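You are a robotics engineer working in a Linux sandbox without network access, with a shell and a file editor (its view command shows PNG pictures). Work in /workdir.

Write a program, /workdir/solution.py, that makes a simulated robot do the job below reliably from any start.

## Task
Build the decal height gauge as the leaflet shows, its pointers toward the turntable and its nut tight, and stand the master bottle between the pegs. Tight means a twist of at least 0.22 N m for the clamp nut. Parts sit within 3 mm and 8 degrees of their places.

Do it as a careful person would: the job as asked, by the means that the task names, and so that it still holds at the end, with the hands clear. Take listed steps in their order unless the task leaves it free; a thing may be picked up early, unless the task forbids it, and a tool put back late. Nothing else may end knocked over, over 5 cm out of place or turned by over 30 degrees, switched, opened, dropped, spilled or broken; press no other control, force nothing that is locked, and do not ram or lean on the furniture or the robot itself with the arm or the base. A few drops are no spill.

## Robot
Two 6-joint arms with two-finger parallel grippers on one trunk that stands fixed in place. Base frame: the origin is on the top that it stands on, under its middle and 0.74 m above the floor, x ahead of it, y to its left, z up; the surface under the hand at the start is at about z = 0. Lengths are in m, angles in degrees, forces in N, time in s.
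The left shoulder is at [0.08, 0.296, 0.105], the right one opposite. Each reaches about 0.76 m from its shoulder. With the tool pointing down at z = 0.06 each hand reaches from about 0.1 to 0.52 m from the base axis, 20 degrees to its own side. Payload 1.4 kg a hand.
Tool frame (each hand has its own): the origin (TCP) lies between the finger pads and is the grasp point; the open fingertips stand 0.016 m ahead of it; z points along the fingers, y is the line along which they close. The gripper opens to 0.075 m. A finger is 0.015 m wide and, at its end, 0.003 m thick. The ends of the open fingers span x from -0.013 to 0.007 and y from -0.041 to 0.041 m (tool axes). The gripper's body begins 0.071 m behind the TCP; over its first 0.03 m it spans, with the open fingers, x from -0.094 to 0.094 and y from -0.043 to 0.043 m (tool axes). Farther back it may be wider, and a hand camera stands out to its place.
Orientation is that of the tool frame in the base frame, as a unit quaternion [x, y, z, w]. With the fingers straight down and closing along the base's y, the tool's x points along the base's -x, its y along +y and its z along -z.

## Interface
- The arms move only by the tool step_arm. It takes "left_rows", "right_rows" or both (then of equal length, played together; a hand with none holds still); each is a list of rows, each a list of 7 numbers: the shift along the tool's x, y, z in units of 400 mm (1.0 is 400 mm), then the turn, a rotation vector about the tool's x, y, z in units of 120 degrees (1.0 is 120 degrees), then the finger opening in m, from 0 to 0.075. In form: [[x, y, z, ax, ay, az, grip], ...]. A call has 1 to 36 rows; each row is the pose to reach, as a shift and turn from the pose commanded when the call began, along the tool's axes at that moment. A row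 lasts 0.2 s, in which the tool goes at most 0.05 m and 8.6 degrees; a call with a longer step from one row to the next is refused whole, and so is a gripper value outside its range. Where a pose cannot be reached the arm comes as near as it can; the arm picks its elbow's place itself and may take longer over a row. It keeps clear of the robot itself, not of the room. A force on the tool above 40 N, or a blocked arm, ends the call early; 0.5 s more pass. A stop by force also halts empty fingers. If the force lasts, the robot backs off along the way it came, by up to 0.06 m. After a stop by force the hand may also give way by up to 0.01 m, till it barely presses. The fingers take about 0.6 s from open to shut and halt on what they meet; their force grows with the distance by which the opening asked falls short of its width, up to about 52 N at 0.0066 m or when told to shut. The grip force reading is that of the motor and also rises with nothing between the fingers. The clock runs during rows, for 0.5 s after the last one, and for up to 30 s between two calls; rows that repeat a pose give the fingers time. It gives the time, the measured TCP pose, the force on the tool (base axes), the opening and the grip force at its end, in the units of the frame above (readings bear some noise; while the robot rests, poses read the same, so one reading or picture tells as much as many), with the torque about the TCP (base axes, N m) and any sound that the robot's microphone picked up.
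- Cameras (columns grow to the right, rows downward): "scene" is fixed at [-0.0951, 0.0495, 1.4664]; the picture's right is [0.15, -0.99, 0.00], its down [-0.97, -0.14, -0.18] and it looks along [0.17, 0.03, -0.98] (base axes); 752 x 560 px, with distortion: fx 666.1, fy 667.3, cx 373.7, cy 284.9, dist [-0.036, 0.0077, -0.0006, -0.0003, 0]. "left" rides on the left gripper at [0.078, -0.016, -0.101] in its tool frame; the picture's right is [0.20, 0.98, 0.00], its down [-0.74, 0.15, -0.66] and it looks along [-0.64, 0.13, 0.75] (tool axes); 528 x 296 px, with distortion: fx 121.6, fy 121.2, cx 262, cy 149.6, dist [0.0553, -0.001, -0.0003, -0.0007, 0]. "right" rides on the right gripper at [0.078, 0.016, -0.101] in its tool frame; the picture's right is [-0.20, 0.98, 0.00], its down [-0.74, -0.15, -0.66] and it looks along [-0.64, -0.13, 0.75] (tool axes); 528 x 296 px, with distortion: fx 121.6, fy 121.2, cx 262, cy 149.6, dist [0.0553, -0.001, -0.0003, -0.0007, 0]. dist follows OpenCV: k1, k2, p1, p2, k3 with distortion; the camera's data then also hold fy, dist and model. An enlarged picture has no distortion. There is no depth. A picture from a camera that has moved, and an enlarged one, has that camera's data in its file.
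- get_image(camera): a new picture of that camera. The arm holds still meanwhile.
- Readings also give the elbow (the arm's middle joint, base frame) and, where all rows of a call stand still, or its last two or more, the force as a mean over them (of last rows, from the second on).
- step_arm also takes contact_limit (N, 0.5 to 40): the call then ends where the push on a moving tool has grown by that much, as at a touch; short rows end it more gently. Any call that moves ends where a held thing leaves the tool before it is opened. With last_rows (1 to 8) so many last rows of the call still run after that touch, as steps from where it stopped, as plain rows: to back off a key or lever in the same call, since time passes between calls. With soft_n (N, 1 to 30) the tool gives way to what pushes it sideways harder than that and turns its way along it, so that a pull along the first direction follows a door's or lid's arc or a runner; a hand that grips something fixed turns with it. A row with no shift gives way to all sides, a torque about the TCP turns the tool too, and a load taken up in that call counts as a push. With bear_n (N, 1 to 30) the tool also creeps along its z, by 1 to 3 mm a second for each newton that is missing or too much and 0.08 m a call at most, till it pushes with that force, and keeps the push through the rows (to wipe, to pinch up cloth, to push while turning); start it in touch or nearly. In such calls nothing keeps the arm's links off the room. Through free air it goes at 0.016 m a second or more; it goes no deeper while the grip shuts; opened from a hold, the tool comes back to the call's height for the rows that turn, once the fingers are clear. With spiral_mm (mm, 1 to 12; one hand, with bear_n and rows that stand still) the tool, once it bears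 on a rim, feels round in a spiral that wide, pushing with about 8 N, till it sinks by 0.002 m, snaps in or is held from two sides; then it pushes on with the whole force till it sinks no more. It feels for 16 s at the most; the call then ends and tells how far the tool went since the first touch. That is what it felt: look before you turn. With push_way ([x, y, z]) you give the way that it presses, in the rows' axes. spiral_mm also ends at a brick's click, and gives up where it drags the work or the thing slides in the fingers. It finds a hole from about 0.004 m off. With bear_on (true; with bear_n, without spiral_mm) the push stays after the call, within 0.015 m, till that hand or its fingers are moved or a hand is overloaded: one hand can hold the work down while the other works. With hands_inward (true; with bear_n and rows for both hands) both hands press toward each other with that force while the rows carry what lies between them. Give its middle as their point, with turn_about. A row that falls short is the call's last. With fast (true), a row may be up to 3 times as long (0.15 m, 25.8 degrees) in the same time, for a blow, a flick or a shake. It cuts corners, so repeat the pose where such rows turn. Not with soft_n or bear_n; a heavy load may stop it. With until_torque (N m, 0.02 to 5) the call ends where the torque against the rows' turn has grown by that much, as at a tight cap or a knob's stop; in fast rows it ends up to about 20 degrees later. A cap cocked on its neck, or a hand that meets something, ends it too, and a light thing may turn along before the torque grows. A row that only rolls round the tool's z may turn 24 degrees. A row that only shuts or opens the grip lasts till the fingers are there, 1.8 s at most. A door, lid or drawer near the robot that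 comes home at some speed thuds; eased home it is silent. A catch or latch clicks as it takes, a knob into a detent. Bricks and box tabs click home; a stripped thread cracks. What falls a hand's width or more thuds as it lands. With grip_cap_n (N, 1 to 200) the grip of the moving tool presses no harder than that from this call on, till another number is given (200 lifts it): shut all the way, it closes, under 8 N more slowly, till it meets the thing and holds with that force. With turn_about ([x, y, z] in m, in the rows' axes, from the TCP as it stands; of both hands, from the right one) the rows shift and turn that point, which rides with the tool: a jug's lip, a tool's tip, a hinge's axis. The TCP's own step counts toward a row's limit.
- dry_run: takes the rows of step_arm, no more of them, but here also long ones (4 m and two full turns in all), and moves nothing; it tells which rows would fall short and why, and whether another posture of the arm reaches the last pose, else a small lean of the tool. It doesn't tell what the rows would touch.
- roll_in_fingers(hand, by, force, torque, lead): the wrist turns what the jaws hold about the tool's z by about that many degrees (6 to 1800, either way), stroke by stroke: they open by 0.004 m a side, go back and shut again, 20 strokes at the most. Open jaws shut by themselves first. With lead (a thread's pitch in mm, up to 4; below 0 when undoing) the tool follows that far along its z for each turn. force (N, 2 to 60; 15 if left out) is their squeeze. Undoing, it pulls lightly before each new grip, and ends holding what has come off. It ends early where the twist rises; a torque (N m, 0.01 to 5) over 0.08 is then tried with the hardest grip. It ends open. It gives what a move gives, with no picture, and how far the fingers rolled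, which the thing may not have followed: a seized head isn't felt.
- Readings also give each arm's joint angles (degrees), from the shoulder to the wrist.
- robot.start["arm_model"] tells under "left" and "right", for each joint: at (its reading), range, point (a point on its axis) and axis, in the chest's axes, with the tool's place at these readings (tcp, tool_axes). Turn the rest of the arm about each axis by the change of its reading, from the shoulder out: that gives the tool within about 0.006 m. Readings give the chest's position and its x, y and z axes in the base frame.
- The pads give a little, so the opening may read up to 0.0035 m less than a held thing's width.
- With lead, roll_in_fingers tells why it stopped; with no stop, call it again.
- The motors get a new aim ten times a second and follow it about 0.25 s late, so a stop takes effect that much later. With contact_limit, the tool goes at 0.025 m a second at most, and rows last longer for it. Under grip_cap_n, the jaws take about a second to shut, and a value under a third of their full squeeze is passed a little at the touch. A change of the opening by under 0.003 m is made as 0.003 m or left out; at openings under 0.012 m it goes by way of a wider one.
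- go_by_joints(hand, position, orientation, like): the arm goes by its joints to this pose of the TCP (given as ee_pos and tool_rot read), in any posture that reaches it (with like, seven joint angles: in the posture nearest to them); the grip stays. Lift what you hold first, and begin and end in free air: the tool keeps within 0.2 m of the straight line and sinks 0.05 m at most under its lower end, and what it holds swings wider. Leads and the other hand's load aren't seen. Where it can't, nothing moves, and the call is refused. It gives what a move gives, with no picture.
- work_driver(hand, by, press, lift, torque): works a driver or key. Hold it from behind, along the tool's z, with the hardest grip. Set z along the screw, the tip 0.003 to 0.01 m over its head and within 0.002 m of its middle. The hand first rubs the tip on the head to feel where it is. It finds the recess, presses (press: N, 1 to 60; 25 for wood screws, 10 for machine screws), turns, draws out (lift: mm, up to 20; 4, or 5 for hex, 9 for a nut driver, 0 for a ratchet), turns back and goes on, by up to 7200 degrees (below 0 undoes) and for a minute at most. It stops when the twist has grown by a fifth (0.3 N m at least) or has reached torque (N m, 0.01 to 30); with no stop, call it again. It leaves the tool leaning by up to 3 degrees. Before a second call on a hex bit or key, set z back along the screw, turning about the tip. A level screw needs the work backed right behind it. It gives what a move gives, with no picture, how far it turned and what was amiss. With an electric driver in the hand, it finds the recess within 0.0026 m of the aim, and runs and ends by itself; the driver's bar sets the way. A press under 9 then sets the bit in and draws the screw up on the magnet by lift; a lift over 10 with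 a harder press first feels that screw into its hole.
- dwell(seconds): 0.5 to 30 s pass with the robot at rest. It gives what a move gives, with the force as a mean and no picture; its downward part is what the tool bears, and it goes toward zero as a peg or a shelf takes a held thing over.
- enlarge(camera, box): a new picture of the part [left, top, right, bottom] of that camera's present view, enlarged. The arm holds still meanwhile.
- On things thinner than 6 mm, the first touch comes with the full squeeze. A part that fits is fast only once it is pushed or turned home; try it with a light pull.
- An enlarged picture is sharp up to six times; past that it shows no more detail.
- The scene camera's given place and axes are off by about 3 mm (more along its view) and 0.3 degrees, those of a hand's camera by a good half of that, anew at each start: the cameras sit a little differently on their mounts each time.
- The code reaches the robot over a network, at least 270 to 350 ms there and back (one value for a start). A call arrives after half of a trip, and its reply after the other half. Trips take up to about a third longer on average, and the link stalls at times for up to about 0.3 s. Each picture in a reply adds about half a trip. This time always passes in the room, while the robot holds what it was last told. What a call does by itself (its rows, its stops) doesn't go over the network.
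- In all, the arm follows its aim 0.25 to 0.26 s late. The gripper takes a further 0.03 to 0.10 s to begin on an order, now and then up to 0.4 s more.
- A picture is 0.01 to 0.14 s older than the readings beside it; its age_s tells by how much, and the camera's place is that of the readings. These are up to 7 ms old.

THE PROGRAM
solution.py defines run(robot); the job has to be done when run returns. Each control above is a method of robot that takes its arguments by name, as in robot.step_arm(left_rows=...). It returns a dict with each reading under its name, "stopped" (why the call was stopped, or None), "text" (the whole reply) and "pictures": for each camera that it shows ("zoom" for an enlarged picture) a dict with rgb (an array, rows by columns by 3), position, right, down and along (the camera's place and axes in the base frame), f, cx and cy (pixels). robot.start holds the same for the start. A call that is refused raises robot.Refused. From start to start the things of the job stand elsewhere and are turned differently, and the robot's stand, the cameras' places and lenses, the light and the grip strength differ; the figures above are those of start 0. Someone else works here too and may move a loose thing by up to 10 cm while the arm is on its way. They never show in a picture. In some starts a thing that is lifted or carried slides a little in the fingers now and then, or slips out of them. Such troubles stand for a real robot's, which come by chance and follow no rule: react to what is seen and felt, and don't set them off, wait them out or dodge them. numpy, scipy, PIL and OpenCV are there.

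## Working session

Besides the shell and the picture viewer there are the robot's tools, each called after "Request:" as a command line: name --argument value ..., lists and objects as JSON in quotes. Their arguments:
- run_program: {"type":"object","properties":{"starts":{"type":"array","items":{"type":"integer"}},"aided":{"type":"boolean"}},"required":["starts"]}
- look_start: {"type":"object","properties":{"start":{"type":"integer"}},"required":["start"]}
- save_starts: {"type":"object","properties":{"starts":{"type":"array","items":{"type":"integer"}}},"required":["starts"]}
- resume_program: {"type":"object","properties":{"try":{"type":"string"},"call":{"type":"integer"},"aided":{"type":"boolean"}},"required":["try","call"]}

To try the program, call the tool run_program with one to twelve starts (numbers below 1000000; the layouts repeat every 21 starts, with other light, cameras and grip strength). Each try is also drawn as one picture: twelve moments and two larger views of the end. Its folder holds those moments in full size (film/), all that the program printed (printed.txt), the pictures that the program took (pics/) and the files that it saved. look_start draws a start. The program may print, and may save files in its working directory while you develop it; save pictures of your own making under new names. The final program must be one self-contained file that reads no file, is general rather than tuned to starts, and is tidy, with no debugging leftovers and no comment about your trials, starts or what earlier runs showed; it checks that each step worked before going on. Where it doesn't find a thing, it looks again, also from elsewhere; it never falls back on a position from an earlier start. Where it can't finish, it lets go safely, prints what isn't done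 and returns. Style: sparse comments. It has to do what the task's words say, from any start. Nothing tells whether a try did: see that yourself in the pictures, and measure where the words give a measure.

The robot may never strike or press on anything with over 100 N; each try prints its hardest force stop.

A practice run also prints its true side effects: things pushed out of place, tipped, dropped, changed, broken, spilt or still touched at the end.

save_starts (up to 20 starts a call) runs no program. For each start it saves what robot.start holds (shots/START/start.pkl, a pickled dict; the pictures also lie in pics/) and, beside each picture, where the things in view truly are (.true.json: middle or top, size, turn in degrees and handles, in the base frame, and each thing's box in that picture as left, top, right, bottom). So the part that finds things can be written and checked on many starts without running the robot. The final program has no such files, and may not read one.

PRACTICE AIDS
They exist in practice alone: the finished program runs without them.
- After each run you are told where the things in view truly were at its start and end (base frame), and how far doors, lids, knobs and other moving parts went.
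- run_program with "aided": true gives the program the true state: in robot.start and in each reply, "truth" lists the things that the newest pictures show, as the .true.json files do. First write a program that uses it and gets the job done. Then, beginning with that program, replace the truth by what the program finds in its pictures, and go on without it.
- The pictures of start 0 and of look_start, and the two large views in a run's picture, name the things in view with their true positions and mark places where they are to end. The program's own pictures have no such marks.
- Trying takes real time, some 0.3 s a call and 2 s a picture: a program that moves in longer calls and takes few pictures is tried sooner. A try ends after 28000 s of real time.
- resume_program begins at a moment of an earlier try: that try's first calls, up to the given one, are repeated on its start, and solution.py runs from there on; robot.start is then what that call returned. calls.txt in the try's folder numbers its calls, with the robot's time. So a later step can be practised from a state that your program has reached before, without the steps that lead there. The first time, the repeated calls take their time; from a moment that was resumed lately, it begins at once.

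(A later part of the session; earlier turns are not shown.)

Request:
run_program --starts '[2007,2008,2009,2010,2011,2013,2014,2015,2016,2017,2018,2019]' --aided true

```text
start 2007: the program ran to its end; ended at 1628 s after 693 calls; force stops 0; side effects: none; picture: runs/041_start2007/film.png
truly, at the start (base frame, m): bronze bush middle [0.469, -0.25, 0.011], turned -8.0 degrees; thrust bearing middle [0.287, 0.013, 0.006], turned -89.0 degrees; turntable cross middle [0.158, -0.007, 0.007], turned 178.0 degrees; centring peg middle [0.38, 0.158, 0.017], turned -90.0 degrees; centring peg middle [0.38, 0.113, 0.017], turned -90.0 degrees; centring peg middle [0.38, 0.068, 0.017], turned -90.0 degrees; square column middle [0.163, -0.195, 0.103], turned 85.0 degrees; yellow spacer middle [0.055, -0.479, 0.008], turned -21.0 degrees; yellow pointer middle [0.29, -0.397, 0.006], turned -173.0 degrees; green spacer middle [0.428, -0.158, 0.014], turned -66.0 degrees; green pointer middle [0.264, -0.555, 0.006], turned 174.0 degrees; orange spacer middle [0.486, -0.538, 0.023], turned 70.0 degrees; orange pointer middle [0.325, -0.334, 0.006], turned -177.0 degrees; purple spacer middle [0.2, -0.318, 0.01], turned 124.0 degrees; purple pointer middle [0.45, -0.435, 0.006], turned 6.0 degrees; thick washer middle [0.098, -0.541, 0.005], turned 17.0 degrees
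truly, at the end (base frame, m): turntable cross middle [0.296, -0.13, 0.03], turned 89.0 degrees; centring peg middle [0.327, -0.1, 0.039], turned 104.0 degrees; centring peg middle [0.267, -0.099, 0.039], turned -119.0 degrees; centring peg middle [0.265, -0.16, 0.039], turned -123.0 degrees; centring peg middle [0.326, -0.161, 0.039], turned -107.0 degrees; square column middle [0.295, -0.238, 0.116], turned 92.0 degrees; yellow pointer middle [0.294, -0.214, 0.059], turned -88.0 degrees; green spacer middle [0.295, -0.238, 0.079], turned -109.0 degrees; green pointer middle [0.294, -0.213, 0.099], turned -87.0 degrees; orange spacer middle [0.295, -0.238, 0.128], turned 117.0 degrees; orange pointer middle [0.295, -0.213, 0.156], turned -89.0 degrees; purple spacer middle [0.296, -0.238, 0.172], turned 63.0 degrees; purple pointer middle [0.296, -0.213, 0.188], turned -92.0 degrees; thick washer middle [0.296, -0.238, 0.198], turned 135.0 degrees; master bottle middle [0.297, -0.131, 0.141], turned -102.0 degrees; clamp nut middle [0.295, -0.238, 0.213], turned -144.0 degrees
nut tightened; the motors read 0.58 N m
DONE

start 2008: the program ran to its end; ended at 1511 s after 627 calls; force stops 0; side effects: none; picture: runs/041_start2008/film.png
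truly, at the start (base frame, m): bronze bush middle [0.209, 0.357, 0.011], turned -165.0 degrees; thrust bearing middle [0.248, 0.425, 0.006], turned -18.0 degrees; turntable cross middle [0.181, 0.619, 0.007], turned 122.0 degrees; centring peg middle [0.38, 0.603, 0.017], turned -90.0 degrees; centring peg middle [0.38, 0.558, 0.017], turned -90.0 degrees; centring peg middle [0.38, 0.513, 0.017], turned -90.0 degrees; centring peg middle [0.352, 0.404, 0.014], turned -121.0 degrees; square column middle [0.176, 0.098, 0.103], turned -170.0 degrees; yellow spacer middle [0.322, -0.174, 0.008], turned 46.0 degrees; yellow pointer middle [0.285, -0.016, 0.006], turned -170.0 degrees; green spacer middle [0.49, 0.102, 0.014], turned -57.0 degrees; green pointer middle [0.267, -0.121, 0.006], turned -172.0 degrees; orange spacer middle [0.425, -0.143, 0.023], turned 39.0 degrees; orange pointer middle [0.323, 0.062, 0.006], turned -121.0 degrees; purple spacer middle [0.475, 0.054, 0.01], turned -85.0 degrees; purple pointer middle [0.325, -0.069, 0.006], turned -180.0 degrees
truly, at the end (base frame, m): bronze bush middle [0.295, 0.27, 0.023], turned 149.0 degrees; thrust bearing middle [0.295, 0.27, 0.018], turned -48.0 degrees; turntable cross middle [0.295, 0.269, 0.03], turned 89.0 degrees; centring peg middle [0.265, 0.239, 0.039], turned -152.0 degrees; centring peg middle [0.266, 0.3, 0.039], turned -137.0 degrees; centring peg middle [0.326, 0.299, 0.039], turned -137.0 degrees; square column middle [0.295, 0.162, 0.116], turned -87.0 degrees; yellow pointer middle [0.294, 0.186, 0.059], turned -87.0 degrees; green spacer middle [0.296, 0.162, 0.079], turned -53.0 degrees; green pointer middle [0.294, 0.186, 0.099], turned -87.0 degrees; orange spacer middle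 [0.294, 0.162, 0.128], turned 56.0 degrees; orange pointer middle [0.294, 0.187, 0.156], turned -89.0 degrees; purple spacer middle [0.295, 0.162, 0.172], turned -85.0 degrees; purple pointer middle [0.296, 0.187, 0.188], turned -92.0 degrees; thick washer middle [0.295, 0.162, 0.198], turned -2.0 degrees; master bottle middle [0.296, 0.268, 0.141], turned -63.0 degrees
the washer did not come up
nut tightened; the motors read 0.58 N m
DONE

start 2009: the program ran to its end; ended at 1445 s after 601 calls; force stops 0; side effects: none; picture: runs/041_start2009/film.png
truly, at the start (base frame, m): bronze bush middle [0.227, 0.466, 0.011], turned -110.0 degrees; thrust bearing middle [0.502, 0.628, 0.006], turned 105.0 degrees; turntable cross middle [0.201, 0.621, 0.007], turned -113.0 degrees; centring peg middle [0.38, 0.603, 0.017], turned -90.0 degrees; centring peg middle [0.38, 0.558, 0.017], turned -90.0 degrees; centring peg middle [0.38, 0.513, 0.017], turned -90.0 degrees; centring peg middle [0.438, 0.366, 0.014], turned -133.0 degrees; square column middle [0.211, 0.124, 0.103], turned -132.0 degrees; yellow spacer middle [0.089, 0.104, 0.008], turned -30.0 degrees; yellow pointer middle [0.342, -0.012, 0.006], turned -161.0 degrees; green spacer middle [0.243, 0.407, 0.014], turned -31.0 degrees; green pointer middle [0.416, -0.144, 0.006], turned 151.0 degrees; orange spacer middle [0.207, -0.147, 0.023], turned 94.0 degrees; orange pointer middle [0.299, 0.069, 0.006], turned -173.0 degrees; purple spacer middle [0.13, 0.217, 0.01], turned 155.0 degrees; purple pointer middle [0.213, -0.012, 0.006], turned -8.0 degrees
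truly, at the end (base frame, m): bronze bush middle [0.295, 0.27, 0.023], turned -158.0 degrees; thrust bearing middle [0.295, 0.27, 0.018], turned 75.0 degrees; turntable cross middle [0.294, 0.269, 0.03], turned -179.0 degrees; centring peg middle [0.324, 0.3, 0.039], turned -134.0 degrees; centring peg middle [0.325, 0.239, 0.039], turned -134.0 degrees; centring peg middle [0.264, 0.299, 0.039], turned -119.0 degrees; square column middle [0.295, 0.162, 0.116], turned -88.0 degrees; yellow pointer middle [0.294, 0.187, 0.059], turned -88.0 degrees; green spacer middle [0.295, 0.162, 0.079], turned -119.0 degrees; green pointer middle [0.294, 0.186, 0.099], turned -88.0 degrees; orange spacer middle [0.295, 0.163, 0.128], turned 140.0 degrees; orange pointer middle [0.295, 0.187, 0.156], turned -89.0 degrees; purple spacer middle [0.295, 0.162, 0.172], turned 64.0 degrees; purple pointer middle [0.296, 0.187, 0.188], turned -92.0 degrees; thick washer middle [0.295, 0.162, 0.198], turned 66.0 degrees; master bottle middle [0.297, 0.269, 0.141], turned -128.0 degrees
nut tightened; the motors read 0.54 N m
DONE

start 2010: the program ran to its end; ended at 1730 s after 669 calls; force stops 0; side effects: none; picture: runs/041_start2010/film.png
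truly, at the start (base frame, m): bronze bush middle [0.243, 0.499, 0.011], turned -118.0 degrees; thrust bearing middle [0.551, 0.443, 0.006], turned 0.0 degrees; turntable cross middle [0.237, 0.609, 0.007], turned 62.0 degrees; centring peg middle [0.365, 0.64, 0.014], turned 116.0 degrees; centring peg middle [0.38, 0.558, 0.017], turned -90.0 degrees; centring peg middle [0.38, 0.513, 0.017], turned -90.0 degrees; centring peg middle [0.374, 0.431, 0.014], turned 54.0 degrees; square column middle [0.25, 0.396, 0.103], turned -103.0 degrees; yellow spacer middle [0.467, 0.206, 0.008], turned -84.0 degrees; yellow pointer middle [0.217, 0.064, 0.006], turned 123.0 degrees; green spacer middle [0.171, 0.248, 0.014], turned -147.0 degrees; green pointer middle [0.291, -0.018, 0.006], turned -177.0 degrees; orange spacer middle [0.229, -0.182, 0.023], turned -83.0 degrees; orange pointer middle [0.337, 0.076, 0.006], turned -179.0 degrees; purple spacer middle [0.34, -0.219, 0.01], turned -112.0 degrees; purple pointer middle [0.356, -0.108, 0.006], turned 3.0 degrees
truly, at the end (base frame, m): bronze bush middle [0.295, 0.27, 0.023], turned -163.0 degrees; turntable cross middle [0.295, 0.27, 0.03], turned 0.0 degrees; centring peg middle [0.325, 0.301, 0.039], turned 55.0 degrees; centring peg middle [0.264, 0.3, 0.039], turned -135.0 degrees; centring peg middle [0.264, 0.24, 0.039], turned -134.0 degrees; centring peg middle [0.325, 0.24, 0.039], turned -21.0 degrees; square column middle [0.295, 0.162, 0.116], turned -88.0 degrees; yellow spacer middle [0.295, 0.162, 0.045], turned -111.0 degrees; yellow pointer middle [0.294, 0.186, 0.059], turned -88.0 degrees; green spacer middle [0.295, 0.161, 0.079], turned -172.0 degrees; green pointer middle [0.294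, 0.186, 0.099], turned -88.0 degrees; orange spacer middle [0.295, 0.161, 0.128], turned -37.0 degrees; orange pointer middle [0.295, 0.187, 0.156], turned -89.0 degrees; purple spacer middle [0.295, 0.162, 0.172], turned -78.0 degrees; purple pointer middle [0.296, 0.187, 0.188], turned -92.0 degrees; thick washer middle [0.295, 0.162, 0.198], turned 132.0 degrees
nut tightened; the motors read 0.54 N m
DONE

start 2011: the program ran to its end; ended at 1646 s after 666 calls; force stops 0; side effects: none; picture: runs/041_start2011/film.png
truly, at the start (base frame, m): bronze bush middle [0.293, 0.141, 0.011], turned -34.0 degrees; thrust bearing middle [0.503, 0.08, 0.006], turned 96.0 degrees; turntable cross middle [0.199, 0.121, 0.007], turned -68.0 degrees; centring peg middle [0.414, 0.263, 0.014], turned -72.0 degrees; centring peg middle [0.38, 0.158, 0.017], turned -90.0 degrees; centring peg middle [0.38, 0.113, 0.017], turned -90.0 degrees; centring peg middle [0.38, 0.068, 0.017], turned -90.0 degrees; square column middle [0.231, -0.383, 0.103], turned -23.0 degrees; yellow spacer middle [0.136, -0.497, 0.008], turned -68.0 degrees; yellow pointer middle [0.317, -0.416, 0.006], turned -174.0 degrees; green spacer middle [0.289, -0.329, 0.014], turned 162.0 degrees; green pointer middle [0.29, -0.575, 0.006], turned 16.0 degrees; orange spacer middle [0.119, -0.17, 0.023], turned -168.0 degrees; orange pointer middle [0.43, -0.244, 0.006], turned -173.0 degrees; purple spacer middle [0.366, -0.515, 0.01], turned 104.0 degrees; purple pointer middle [0.292, -0.498, 0.006], turned -157.0 degrees
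truly, at the end (base frame, m): thrust bearing middle [0.295, -0.13, 0.018], turned 70.0 degrees; turntable cross middle [0.295, -0.13, 0.03], turned -89.0 degrees; centring peg middle [0.325, -0.1, 0.039], turned -131.0 degrees; centring peg middle [0.265, -0.101, 0.039], turned -119.0 degrees; centring peg middle [0.265, -0.161, 0.039], turned -121.0 degrees; centring peg middle [0.326, -0.16, 0.039], turned -105.0 degrees; square column middle [0.295, -0.238, 0.116], turned 2.0 degrees; yellow pointer middle [0.294, -0.213, 0.059], turned -88.0 degrees; green spacer middle [0.295, -0.238, 0.079], turned -166.0 degrees; green pointer middle [0.294, -0.214, 0.099], turned -88.0 degrees; orange spacer middle [0.296, -0.238, 0.128], turned -107.0 degrees; orange pointer middle [0.295, -0.214, 0.156], turned -89.0 degrees; purple spacer middle [0.295, -0.238, 0.172], turned 150.0 degrees; purple pointer middle [0.296, -0.214, 0.188], turned -92.0 degrees; thick washer middle [0.295, -0.238, 0.198], turned -79.0 degrees; master bottle middle [0.296, -0.132, 0.141], turned 71.0 degrees
the hand met something beside the orange spacer
nut tightened; the motors read 0.56 N m
DONE

start 2013: the program ran to its end; ended at 2035 s after 732 calls; force stops 0; side effects: none; picture: runs/041_start2013/film.png
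truly, at the start (base frame, m): bronze bush middle [0.034, -0.076, 0.011], turned 30.0 degrees; thrust bearing middle [0.208, 0.092, 0.006], turned 36.0 degrees; turntable cross middle [-0.193, 0.019, 0.007], turned 153.0 degrees; centring peg middle [-0.016, 0.2, 0.017], turned -45.0 degrees; centring peg middle [0.016, 0.168, 0.017], turned -45.0 degrees; centring peg middle [0.048, 0.136, 0.017], turned -45.0 degrees; centring peg middle [0.08, 0.104, 0.017], turned -45.0 degrees; square column middle [0.429, -0.116, 0.103], turned 111.0 degrees; yellow spacer middle [0.225, -0.338, 0.008], turned -159.0 degrees; yellow pointer middle [0.349, -0.304, 0.006], turned -116.0 degrees; green spacer middle [0.55, -0.246, 0.014], turned -19.0 degrees; green pointer middle [0.506, -0.345, 0.006], turned 158.0 degrees; orange spacer middle [0.363, -0.481, 0.023], turned -118.0 degrees; orange pointer middle [0.315, -0.229, 0.006], turned -142.0 degrees; purple spacer middle [0.182, -0.312, 0.01], turned -65.0 degrees; purple pointer middle [0.408, -0.334, 0.006], turned 43.0 degrees
truly, at the end (base frame, m): turntable cross middle [0.16, -0.095, 0.03], turned -135.0 degrees; centring peg middle [0.16, -0.138, 0.039], turned -122.0 degrees; centring peg middle [0.117, -0.094, 0.039], turned 30.0 degrees; centring peg middle [0.203, -0.095, 0.039], turned -47.0 degrees; square column middle [0.235, -0.172, 0.116], turned 137.0 degrees; yellow pointer middle [0.218, -0.155, 0.059], turned -45.0 degrees; green spacer middle [0.235, -0.172, 0.079], turned 27.0 degrees; green pointer middle [0.217, -0.155, 0.099], turned -43.0 degrees; orange spacer middle [0.235, -0.173, 0.128], turned -32.0 degrees; orange pointer middle [0.218, -0.155, 0.156], turned -44.0 degrees;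 purple spacer middle [0.235, -0.172, 0.172], turned 25.0 degrees; purple pointer middle [0.219, -0.154, 0.188], turned -47.0 degrees; thick washer middle [0.235, -0.171, 0.198], turned -83.0 degrees; master bottle middle [0.161, -0.094, 0.141], turned 40.0 degrees; clamp nut middle [0.235, -0.172, 0.213], turned -46.0 degrees; gauge leaflet middle [0.517, 0.011, 0.133], turned -47.0 degrees
no free way for the right arm
the left arm was stopped on its way
no free way for the right arm
the left arm was stopped on its way
nut tightened; the motors read 0.57 N m
DONE

start 2014: the program ran to its end; ended at 1598 s after 638 calls; force stops 0; side effects: none; picture: runs/041_start2014/film.png
truly, at the start (base frame, m): bronze bush middle [0.385, -0.178, 0.011], turned -107.0 degrees; thrust bearing middle [0.426, -0.007, 0.006], turned -118.0 degrees; turntable cross middle [0.525, 0.056, 0.007], turned -81.0 degrees; centring peg middle [0.38, 0.203, 0.017], turned -90.0 degrees; centring peg middle [0.38, 0.158, 0.017], turned -90.0 degrees; centring peg middle [0.38, 0.113, 0.017], turned -90.0 degrees; centring peg middle [0.38, 0.068, 0.017], turned -90.0 degrees; square column middle [0.481, -0.507, 0.103], turned 29.0 degrees; yellow spacer middle [0.465, -0.24, 0.008], turned -7.0 degrees; yellow pointer middle [0.225, -0.318, 0.006], turned 156.0 degrees; green spacer middle [0.322, -0.298, 0.014], turned 157.0 degrees; green pointer middle [0.24, -0.418, 0.006], turned 177.0 degrees; orange spacer middle [0.183, -0.121, 0.023], turned -25.0 degrees; orange pointer middle [0.341, -0.355, 0.006], turned -177.0 degrees; purple spacer middle [0.483, -0.428, 0.01], turned -10.0 degrees; purple pointer middle [0.273, -0.495, 0.006], turned 148.0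 degrees
truly, at the end (base frame, m): thrust bearing middle [0.295, -0.13, 0.018], turned -118.0 degrees; turntable cross middle [0.296, -0.131, 0.03], turned -178.0 degrees; centring peg middle [0.265, -0.102, 0.039], turned -135.0 degrees; centring peg middle [0.266, -0.163, 0.039], turned -134.0 degrees; centring peg middle [0.325, -0.099, 0.039], turned -118.0 degrees; centring peg middle [0.327, -0.16, 0.039], turned -103.0 degrees; square column middle [0.295, -0.238, 0.116], turned 93.0 degrees; yellow pointer middle [0.293, -0.214, 0.059], turned -84.0 degrees; green spacer middle [0.295, -0.238, 0.079], turned 114.0 degrees; green pointer middle [0.294, -0.213, 0.099], turned -87.0 degrees; orange spacer middle [0.295, -0.237, 0.128], turned -98.0 degrees; orange pointer middle [0.294, -0.213, 0.156], turned -88.0 degrees; purple spacer middle [0.295, -0.237, 0.172], turned 21.0 degrees; purple pointer middle [0.296, -0.213, 0.188], turned -92.0 degrees; thick washer middle [0.296, -0.238, 0.198], turned 64.0 degrees; master bottle middle [0.296, -0.131, 0.141], turned -166.0 degrees
nut tightened; the motors read 0.52 N m
DONE

start 2015: the program ran to its end; ended at 1796 s after 687 calls; force stops 0; side effects: none; picture: runs/041_start2015/film.png
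truly, at the start (base frame, m): thrust bearing middle [0.685, 0.197, 0.006], turned 98.0 degrees; turntable cross middle [0.548, 0.446, 0.007], turned -57.0 degrees; centring peg middle [0.701, 0.478, 0.014], turned -11.0 degrees; centring peg middle [0.663, 0.338, 0.017], turned -135.0 degrees; centring peg middle [0.631, 0.306, 0.017], turned -135.0 degrees; centring peg middle [0.531, 0.213, 0.007], turned 114.0 degrees; square column middle [0.504, 0.206, 0.103], turned -138.0 degrees; yellow spacer middle [0.243, -0.206, 0.008], turned -94.0 degrees; yellow pointer middle [0.145, 0.034, 0.006], turned 142.0 degrees; green spacer middle [-0.016, -0.084, 0.014], turned -48.0 degrees; green pointer middle [0.165, -0.169, 0.006], turned 115.0 degrees; orange spacer middle [0.176, 0.118, 0.023], turned 41.0 degrees; orange pointer middle [0.243, 0.035, 0.006], turned 112.0 degrees; purple spacer middle [0.011, 0.149, 0.01], turned 45.0 degrees; purple pointer middle [0.197, -0.102, 0.006], turned 117.0 degrees; thick washer middle [0.33, -0.137, 0.005], turned 78.0 degrees
truly, at the end (base frame, m): thrust bearing middle [0.4, 0.195, 0.018], turned 114.0 degrees; turntable cross middle [0.401, 0.194, 0.03], turned -134.0 degrees; centring peg middle [0.358, 0.194, 0.039], turned -150.0 degrees; centring peg middle [0.401, 0.152, 0.039], turned -163.0 degrees; square column middle [0.323, 0.118, 0.116], turned -132.0 degrees; yellow pointer middle [0.34, 0.136, 0.059], turned -132.0 degrees; green pointer middle [0.34, 0.136, 0.099], turned -132.0 degrees; orange spacer middle [0.324, 0.118, 0.128], turned 29.0 degrees; orange pointer middle [0.34, 0.136, 0.156], turned -134.0 degrees; purple pointer middle [0.341, 0.135, 0.188], turned -137.0 degrees; thick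 washer middle [0.323, 0.118, 0.198], turned 103.0 degrees; master bottle middle [0.402, 0.194, 0.141], turned -124.0 degrees; clamp nut middle [0.323, 0.118, 0.213], turned 106.0 degrees
nut tightened; the motors read 0.64 N m
DONE

start 2016: the program ran to its end; ended at 1481 s after 609 calls; force stops 0; side effects: none; picture: runs/041_start2016/film.png
truly, at the start (base frame, m): bronze bush middle [0.125, 0.001, 0.011], turned -69.0 degrees; thrust bearing middle [0.291, 0.355, 0.006], turned -179.0 degrees; turntable cross middle [0.193, 0.535, 0.007], turned -11.0 degrees; centring peg middle [0.38, 0.553, 0.017], turned -90.0 degrees; centring peg middle [0.38, 0.508, 0.017], turned -90.0 degrees; centring peg middle [0.38, 0.463, 0.017], turned -90.0 degrees; centring peg middle [0.385, 0.382, 0.014], turned 50.0 degrees; square column middle [0.446, 0.103, 0.103], turned -75.0 degrees; yellow spacer middle [0.14, 0.136, 0.008], turned -124.0 degrees; yellow pointer middle [0.29, -0.053, 0.006], turned -169.0 degrees; green spacer middle [0.415, 0.219, 0.014], turned -153.0 degrees; green pointer middle [0.397, -0.197, 0.006], turned -147.0 degrees; orange spacer middle [0.031, -0.16, 0.023], turned 29.0 degrees; orange pointer middle [0.284, 0.026, 0.006], turned -168.0 degrees; purple spacer middle [0.473, -0.038, 0.01], turned 8.0 degrees; purple pointer middle [0.404, -0.103, 0.006], turned -180.0 degrees
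truly, at the end (base frame, m): thrust bearing middle [0.294, 0.22, 0.018], turned 151.0 degrees; turntable cross middle [0.294, 0.22, 0.03], turned -91.0 degrees; centring peg middle [0.264, 0.19, 0.039], turned -151.0 degrees; centring peg middle [0.264, 0.251, 0.039], turned -135.0 degrees; centring peg middle [0.324, 0.189, 0.039], turned -136.0 degrees; centring peg middle [0.325, 0.25, 0.039], turned -41.0 degrees; square column middle [0.295, 0.112, 0.116], turned -88.0 degrees; yellow pointer middle [0.294, 0.137, 0.059], turned -88.0 degrees; green spacer middle [0.295, 0.112, 0.079], turned -151.0 degrees; green pointer middle [0.294, 0.136, 0.099], turned -89.0 degrees; orange spacer middle [0.296, 0.112, 0.128], turned 61.0 degrees; orange pointer middle [0.295, 0.136, 0.156], turned -90.0 degrees; purple spacer middle [0.295, 0.112, 0.172], turned 21.0 degrees; purple pointer middle [0.296, 0.137, 0.188], turned -92.0 degrees; thick washer middle [0.295, 0.112, 0.198], turned 110.0 degrees; master bottle middle [0.294, 0.219, 0.141], turned -116.0 degrees
nut tightened; the motors read 0.59 N m
DONE

start 2017: the program ran to its end; ended at 1553 s after 665 calls; force stops 0; side effects: none; picture: runs/041_start2017/film.png
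truly, at the start (base frame, m): bronze bush middle [0.297, 0.68, 0.011], turned 120.0 degrees; thrust bearing middle [0.314, 0.411, 0.006], turned -20.0 degrees; turntable cross middle [0.084, 0.478, 0.007], turned 120.0 degrees; centring peg middle [0.334, 0.645, 0.014], turned -82.0 degrees; centring peg middle [0.38, 0.558, 0.017], turned -90.0 degrees; centring peg middle [0.38, 0.513, 0.017], turned -90.0 degrees; centring peg middle [0.38, 0.468, 0.017], turned -90.0 degrees; square column middle [0.319, -0.187, 0.103], turned 83.0 degrees; yellow spacer middle [0.419, 0.18, 0.008], turned 5.0 degrees; yellow pointer middle [0.266, -0.016, 0.006], turned -173.0 degrees; green spacer middle [0.377, -0.196, 0.014], turned 34.0 degrees; green pointer middle [0.363, -0.121, 0.006], turned 179.0 degrees; orange spacer middle [0.158, 0.092, 0.023], turned 17.0 degrees; orange pointer middle [0.268, 0.046, 0.006], turned -161.0 degrees; purple spacer middle [0.468, -0.155, 0.01], turned -17.0 degrees; purple pointer middle [0.373, -0.061, 0.006], turned -166.0 degrees
truly, at the end (base frame, m): bronze bush middle [0.295, 0.27, 0.023], turned 59.0 degrees; thrust bearing middle [0.294, 0.27, 0.018], turned -50.0 degrees; turntable cross middle [0.294, 0.269, 0.03], turned -2.0 degrees; centring peg middle [0.324, 0.238, 0.039], turned -143.0 degrees; centring peg middle [0.326, 0.299, 0.039], turned -137.0 degrees; centring peg middle [0.264, 0.24, 0.039], turned -136.0 degrees; centring peg middle [0.265, 0.3, 0.039], turned -122.0 degrees; square column middle [0.295, 0.162, 0.116], turned -178.0 degrees; yellow spacer middle [0.295, 0.162, 0.045], turned 30.0 degrees; yellow pointer middle [0.294, 0.187, 0.059], turned -88.0 degrees; green spacer middle [0.296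, 0.162, 0.079], turned 63.0 degrees; green pointer middle [0.295, 0.186, 0.099], turned -88.0 degrees; orange spacer middle [0.296, 0.162, 0.128], turned 79.0 degrees; orange pointer middle [0.295, 0.186, 0.156], turned -89.0 degrees; purple spacer middle [0.296, 0.162, 0.172], turned -9.0 degrees; purple pointer middle [0.296, 0.186, 0.188], turned -92.0 degrees
nut tightened; the motors read 0.54 N m
DONE

start 2018: the program ran to its end; ended at 1673 s after 686 calls; force stops 0; side effects: none; picture: runs/041_start2018/film.png
truly, at the start (base frame, m): bronze bush middle [0.516, 0.138, 0.011], turned 173.0 degrees; thrust bearing middle [0.482, 0.391, 0.006], turned -72.0 degrees; turntable cross middle [0.769, 0.151, 0.007], turned 67.0 degrees; centring peg middle [0.695, 0.369, 0.017], turned -135.0 degrees; centring peg middle [0.663, 0.338, 0.017], turned -135.0 degrees; centring peg middle [0.631, 0.306, 0.017], turned -135.0 degrees; centring peg middle [0.599, 0.274, 0.017], turned -135.0 degrees; square column middle [0.28, -0.181, 0.103], turned -100.0 degrees; yellow spacer middle [0.264, 0.087, 0.008], turned -137.0 degrees; yellow pointer middle [0.193, 0.011, 0.006], turned 123.0 degrees; green spacer middle [0.215, -0.194, 0.014], turned 134.0 degrees; green pointer middle [0.076, -0.13, 0.006], turned 139.0 degrees; orange spacer middle [0.075, 0.059, 0.023], turned 147.0 degrees; orange pointer middle [0.263, 0.018, 0.006], turned 133.0 degrees; purple spacer middle [0.462, 0.015, 0.01], turned 120.0 degrees; purple pointer middle [0.126, -0.044, 0.006], turned 169.0 degrees
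truly, at the end (base frame, m): bronze bush middle [0.4, 0.194, 0.023], turned -168.0 degrees; thrust bearing middle [0.4, 0.194, 0.018], turned -103.0 degrees; turntable cross middle [0.4, 0.195, 0.03], turned 44.0 degrees; centring peg middle [0.357, 0.195, 0.039], turned -150.0 degrees; centring peg middle [0.4, 0.152, 0.039], turned -166.0 degrees; centring peg middle [0.443, 0.194, 0.039], turned -150.0 degrees; square column middle [0.323, 0.118, 0.116], turned -43.0 degrees; yellow pointer middle [0.34, 0.136, 0.059], turned -134.0 degrees; green spacer middle [0.324, 0.117, 0.079], turned -179.0 degrees; green pointer middle [0.34, 0.136, 0.099], turned -133.0 degrees; orange spacer middle [0.323, 0.118, 0.128], turned -106.0 degrees; orange pointer middle [0.34, 0.136, 0.156], turned -134.0 degrees; purple spacer middle [0.323, 0.118, 0.172], turned 120.0 degrees; purple pointer middle [0.341, 0.135, 0.188], turned -137.0 degrees; thick washer middle [0.324, 0.118, 0.198], turned 173.0 degrees; master bottle middle [0.402, 0.194, 0.141], turned 128.0 degrees
nut tightened; the motors read 0.56 N m
DONE

start 2019: the simulator could not run this start; take another
```

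```bash
cd /workdir; cp -r src /tmp/src_041; ls runs | tail -15; wc -l src/*; cat /tmp/drop2.txt | tail -30; ls resume.txt
```

```text
039_start2015
039_start2016
039_start2017
040_start1058
041_start2007
041_start2008
041_start2009
041_start2010
041_start2011
041_start2013
041_start2014
041_start2015
041_start2016
041_start2017
041_start2018
   146 src/a_kin.py
   179 src/b_shapes.py
   342 src/c_vision.py
   208 src/d_model.py
   266 src/e_sight.py
   177 src/f_arm.py
   158 src/g_room.py
   210 src/h_plan.py
   213 src/i_job.py
   367 src/j_build.py
   135 src/k_nut.py
  2401 total
5 L 14 purple pointer rest 0 [271. 123.  18.] plate 3 -> pp:r54S14 2s
6 L 9 green spacer rest 1 [187. 227.  13.] plate 17 -> gs:r32c6(9s):r12 10s
7 L 19 green pointer rest 1 [ 258. -295.   15.] plate 7 -> gp:r24A 7s
8 L 15 peg 4 rest 0 [338. 438.  14.] rack 16 -> peg:l0 1s
9 L 8 washer rest 1 [287. 128.  15.] holder 2 -> was:l12(9s):r0 10s
10 L 16 bottle rest 0 [440.   2. 104.] rack 28 -> bot:r42 0s
11 L 2 cross rest 0 [708. 132.   7.] bottle 17 -> cro:[bottle]l54:l47 3s
12 L 12 peg 2 rest 2 [242. -12.  14.] plate 45 -> peg:PULLl30c32(55s):PULLr30c32(63s):PULLr30c32(75s):PULLl30c32(58s):PULLr30c32(53s):PULLl30c32(62s):PULLl30c32(48s):PULLl30c32(49s):PULLr30c32(46s):PULLl30c32(48s):FAIL 560s
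13 L 18 washer rest 1 [ 191. -295.   15.] plate 37 -> was:r33(10s) 11s
14 L 3 purple pointer rest 1 [155.  56.  15.] plate 78 -> pp:l29AS28c10 8s
15 L 19 orange pointer rest 1 [ 298. -298.   15.] plate 3 -> op:r12A(9s) 10s
16 L 11 green spacer rest 1 [ 276. -544.   13.] green pointer 2 -> gs:r24S28 1s
17 L 15 washer rest 0 [198.  -8.   5.] plate 115 -> was:l28 1s
18 L 18 column rest 0 [ 463. -140.  103.] nut 17 -> col:r35 1s
19 L 12 column rest 0 [ 175. -184.  103.] plate 38 -> col:r35 1s
20 L 18 peg 3 rest 1 [23. 75.  7.] rack 27 -> peg:[peg 4]r10(32s):r20c10(27s):r47 60s
21 L 6 purple spacer rest 1 [125. 114.  13.] plate 104 -> ps:l12 1s
22 L 16 peg 4 rest 1 [382. 291.   7.] rack 48 -> peg:l0(8s):r29 9s
23 L 0 orange pointer rest 0 [196.  57.   6.] plate 21 -> op:r45 0s
24 L 8 peg 4 rest 2 [236. 356.  14.] plate 12 -> peg:PULLl65c15(41s):PULLl30c32(36s):PULLl30c32(37s):PULLl30c32(39s):PULLl30c32(38s):PULLl30c32(39s):PULLl30c33(28s):PULLl30c32(45s):PULLl30c33(27s):PULLl30c32(43s):FAIL 374s
25 L 10 peg 1 rest 2 [497. 289.  14.] plate 57 -> peg:PULLl30c31(74s):PULLl30c32(56s):PULLl30c32(58s):PULLl30c32(53s):PULLl30c32(55s):PULLl30c32(56s):PULLl30c32(53s):PULLl30c32(52s):PULLl30c32(55s):PULLl30c32(53s):FAIL 564s
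26 L 18 yellow pointer rest 1 [ 397. -244.   15.] nut 28 -> yp:r43AS14c20(27s):r28Ac8 27s
27 L 0 orange pointer rest 0 [246.  74.  18.] plate 3 -> op:l20c6:r47 2s
28 L 13 washer rest 1 [261. 181.  27.] plate 3 -> was:PULLr100c16(25s):l0 26s
29 L 19 bush rest 1 [ 343. -149.   22.] plate 3 -> bus:r47 5s
30 L 2 peg 2 rest 0 [484. 249.  14.] plate 24 -> peg:l10 1s
31 L 11 nut rest 1 [ 425. -426.   18.] holder 45 -> nut:r0 0s
32 L 18 peg 1 rest 2 [56. 64. 14.] rack 16 -> peg:PULLl65c15(163s):PULLl30c31(139s):PULLr30c32(139s):PULLr30c32(132s):PULLl30c32(134s):PULLl30c32(165s):PULLl30c32(135s):PULLl30c32(172s):PULLl30c32(132s):PULLl30c32(170s):FAIL 1481s
33 L 18 yellow spacer rest 0 [ 230. -251.    8.] plate 1 -> ys:r28 1s
34 L 1 bush rest 0 [315. 608.  11.] peg 1 26 -> bus:l10 1sls: cannot access 'resume.txt': No such file or directory
```

```bash
cd /workdir; grep -n -B6 -A6 -E "no free way|stopped on its way" runs/041_start2013/log.txt | cut -c1-220 | head -120
```

```text
115- 144  332.8     see scene z2.9 plate 0.72/0.2  0.1s
116- 145  332.8     see scene z2.7 plate 0.85/0.4  0.1s
117- 146  332.8     see scene z2.7 plate 0.81/0.4  0.1s
118- 146  332.8   planned in 0.7s
119- 147  344.0   travel left [-47.4 -27.5  22.5  83.5   2.2  -4.2] 0.2s
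120- 147  344.0  pick peg 1 right grip 0 tilt 0 slant 0 cost 0.7 short 0 
121: 147  344.0 **  no free way for the right arm
122- 148  344.0     see scene z2.9 plate 0.85/0.4  0.1s
123- 149  344.0     see scene z2.7 plate 0.86/0.5  0.1s
124- 150  344.0     see scene z2.7 plate 0.88/0.6  0.1s
125- 150  344.0   planned in 0.7s
126- 150  344.0  pick peg 1 left grip 0 tilt 10 slant 0 cost 0.7 short 0 
127- 151  352.1   travel left [-95.1 -24.7  46.6  64.2  -6.1  50.3] 0.1s
--
194- 221  528.2     see scene z2.8 plate 0.84/0.2  0.0s
195- 222  528.2     see scene z2.7 plate 0.82/0.4  0.1s
196- 223  528.2     see scene z2.7 plate 0.84/0.5  0.1s
197- 223  528.2   planned in 0.5s
198- 223  528.2  pick peg 4 left grip 0 tilt 12 slant 0 cost 2.0 short 0 
199- 225  543.6   !! step_arm None ["left hand out of reach, approached as far as the arm can: row 23 (row 23: the arm would meet the robot's body; short by 0.006 m and 2.0 degrees)"]
200: 227  554.2 **  the left arm was stopped on its way
201- 228  554.2     see scene z2.8 plate 0.82/0.3  0.0s
202- 229  554.2     see scene z2.7 plate 0.82/0.4  0.1s
203- 230  554.2     see scene z2.7 plate 0.84/0.5  0.1s
204- 230  554.2   planned in 0.5s
205- 232  562.3   travel left [-39.9 -27.   17.5  60.8   2.5  -4.1] 0.1s
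206- 232  562.3  pick peg 4 right grip 0 tilt 28 slant 0 cost 3.6 short 0 
--
332- 355  902.1    glide err [0.5 0.9 0.4] 0.1 pay 0.0 droop [ 0.1  0.1  0.1  0.  -0.1  0. ] F [-0.1, 0.0, -0.5]
333- 356  902.1     see right z3.2 green pointer 0.80/1.0 e=[-3.3 -4.  -0.2]y-0.3t0 fing [0.78, 0.9] 0.0s
334- 357  906.3    glide err [-1.8  0.4  0. ] 0.2 pay 0.0 droop [ 0.1  0.1  0.1  0.  -0.1  0. ] F [-3.5, 0.7, -1.3]
335- 358  910.4    glide err [-0.9  0.1 -0.3] 0.2 pay 0.0 droop [ 0.1  0.1  0.1  0.  -0.   0. ] F [-1.9, 0.3, -0.9]
336- 359  911.9   held gap 28.9 off [-0.7  0.   0. ] [ 0.  -0.1  0. ]
337- 360  916.5    glide err [ 0.7  0.2 -0.5] 0.2 pay 0.2 droop [ 0.1  0.1  0.2 -0.1 -0.   0. ] F [-0.7, 0.5, -1.2]
338: 360  916.5 **  no free way for the right arm
339- 363  945.4   travel right [135.9   7.2  22.6  43.4  -2.1  22. ] 6.3s
340- 364  945.4     see right z1.7 green pointer 0.77/0.9 e=[-5.2 -1.2  1.4]y-0.8t1  0.1s
341- 365  950.5    glide err [-0.2 -0.  -0. ] 0.1 pay 0.2 droop [ 0.1  0.1  0.1 -0.1 -0.   0. ] F [-0.7, -0.2, -0.2]
342- 366  950.5     see right z3.0 green pointer 0.73/0.9 e=[-5.2 -0.   2.2]y0.0t0  0.0s
343- 367  954.5   sink to -1.0: from [0.1 0.2 4.2] [0.1 0.  0. ] got [1.2 0.6 1.8] [ 0.1 -0.4  0.1] True F [0.6, -0.4, 1.0]
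344- 369  956.0     see right z2.6 green pointer 0.74/1.0 e=[-5.4 -0.2  0.2]y-1.0t0 fing [0.71, 0.8] 0.1s
345- 371  958.8     see scene z2.7 plate 0.93/0.1  0.1s
346- 372  958.8     see scene z2.7 plate 0.81/0.5  0.2s
347- 372  958.8   planned in 0.1s
348- 375  985.0   travel right [-98.9  29.  -35.9  24.6  -0.1   5.6] 4.6s
349- 375  985.0  pick green pointer left grip 1 tilt 47 slant 0 cost 4.7 short 26 
350- 377 1012.8   !! step_arm None ["left hand out of reach, approached as far as the arm can: row 21 (row 21: the arm would meet the robot's body; short by 0.008 m and 1.0 degrees)"]
351: 379 1022.3 **  the left arm was stopped on its way
352- 380 1022.3     see scene z2.7 plate 0.82/0.3  0.1s
353- 381 1022.3     see scene z2.7 plate 0.83/0.5  0.1s
354- 381 1022.3   planned in 0.1s
355- 381 1022.3  pick green pointer left grip 1 tilt 47 slant 0 cost 7.2 short 26 
356- 384 1038.0   travel left [-127.3   24.5   11.7   33.9   45.1  -62.4] 2.9s
357- 385 1038.0     see left z1.7 plate 0.76/0.3; green pointer 0.73/1.0 e=[-4.7 -0.5  0.2]y-0.8t0 fing [0.89, 0.8] 0.3s
```

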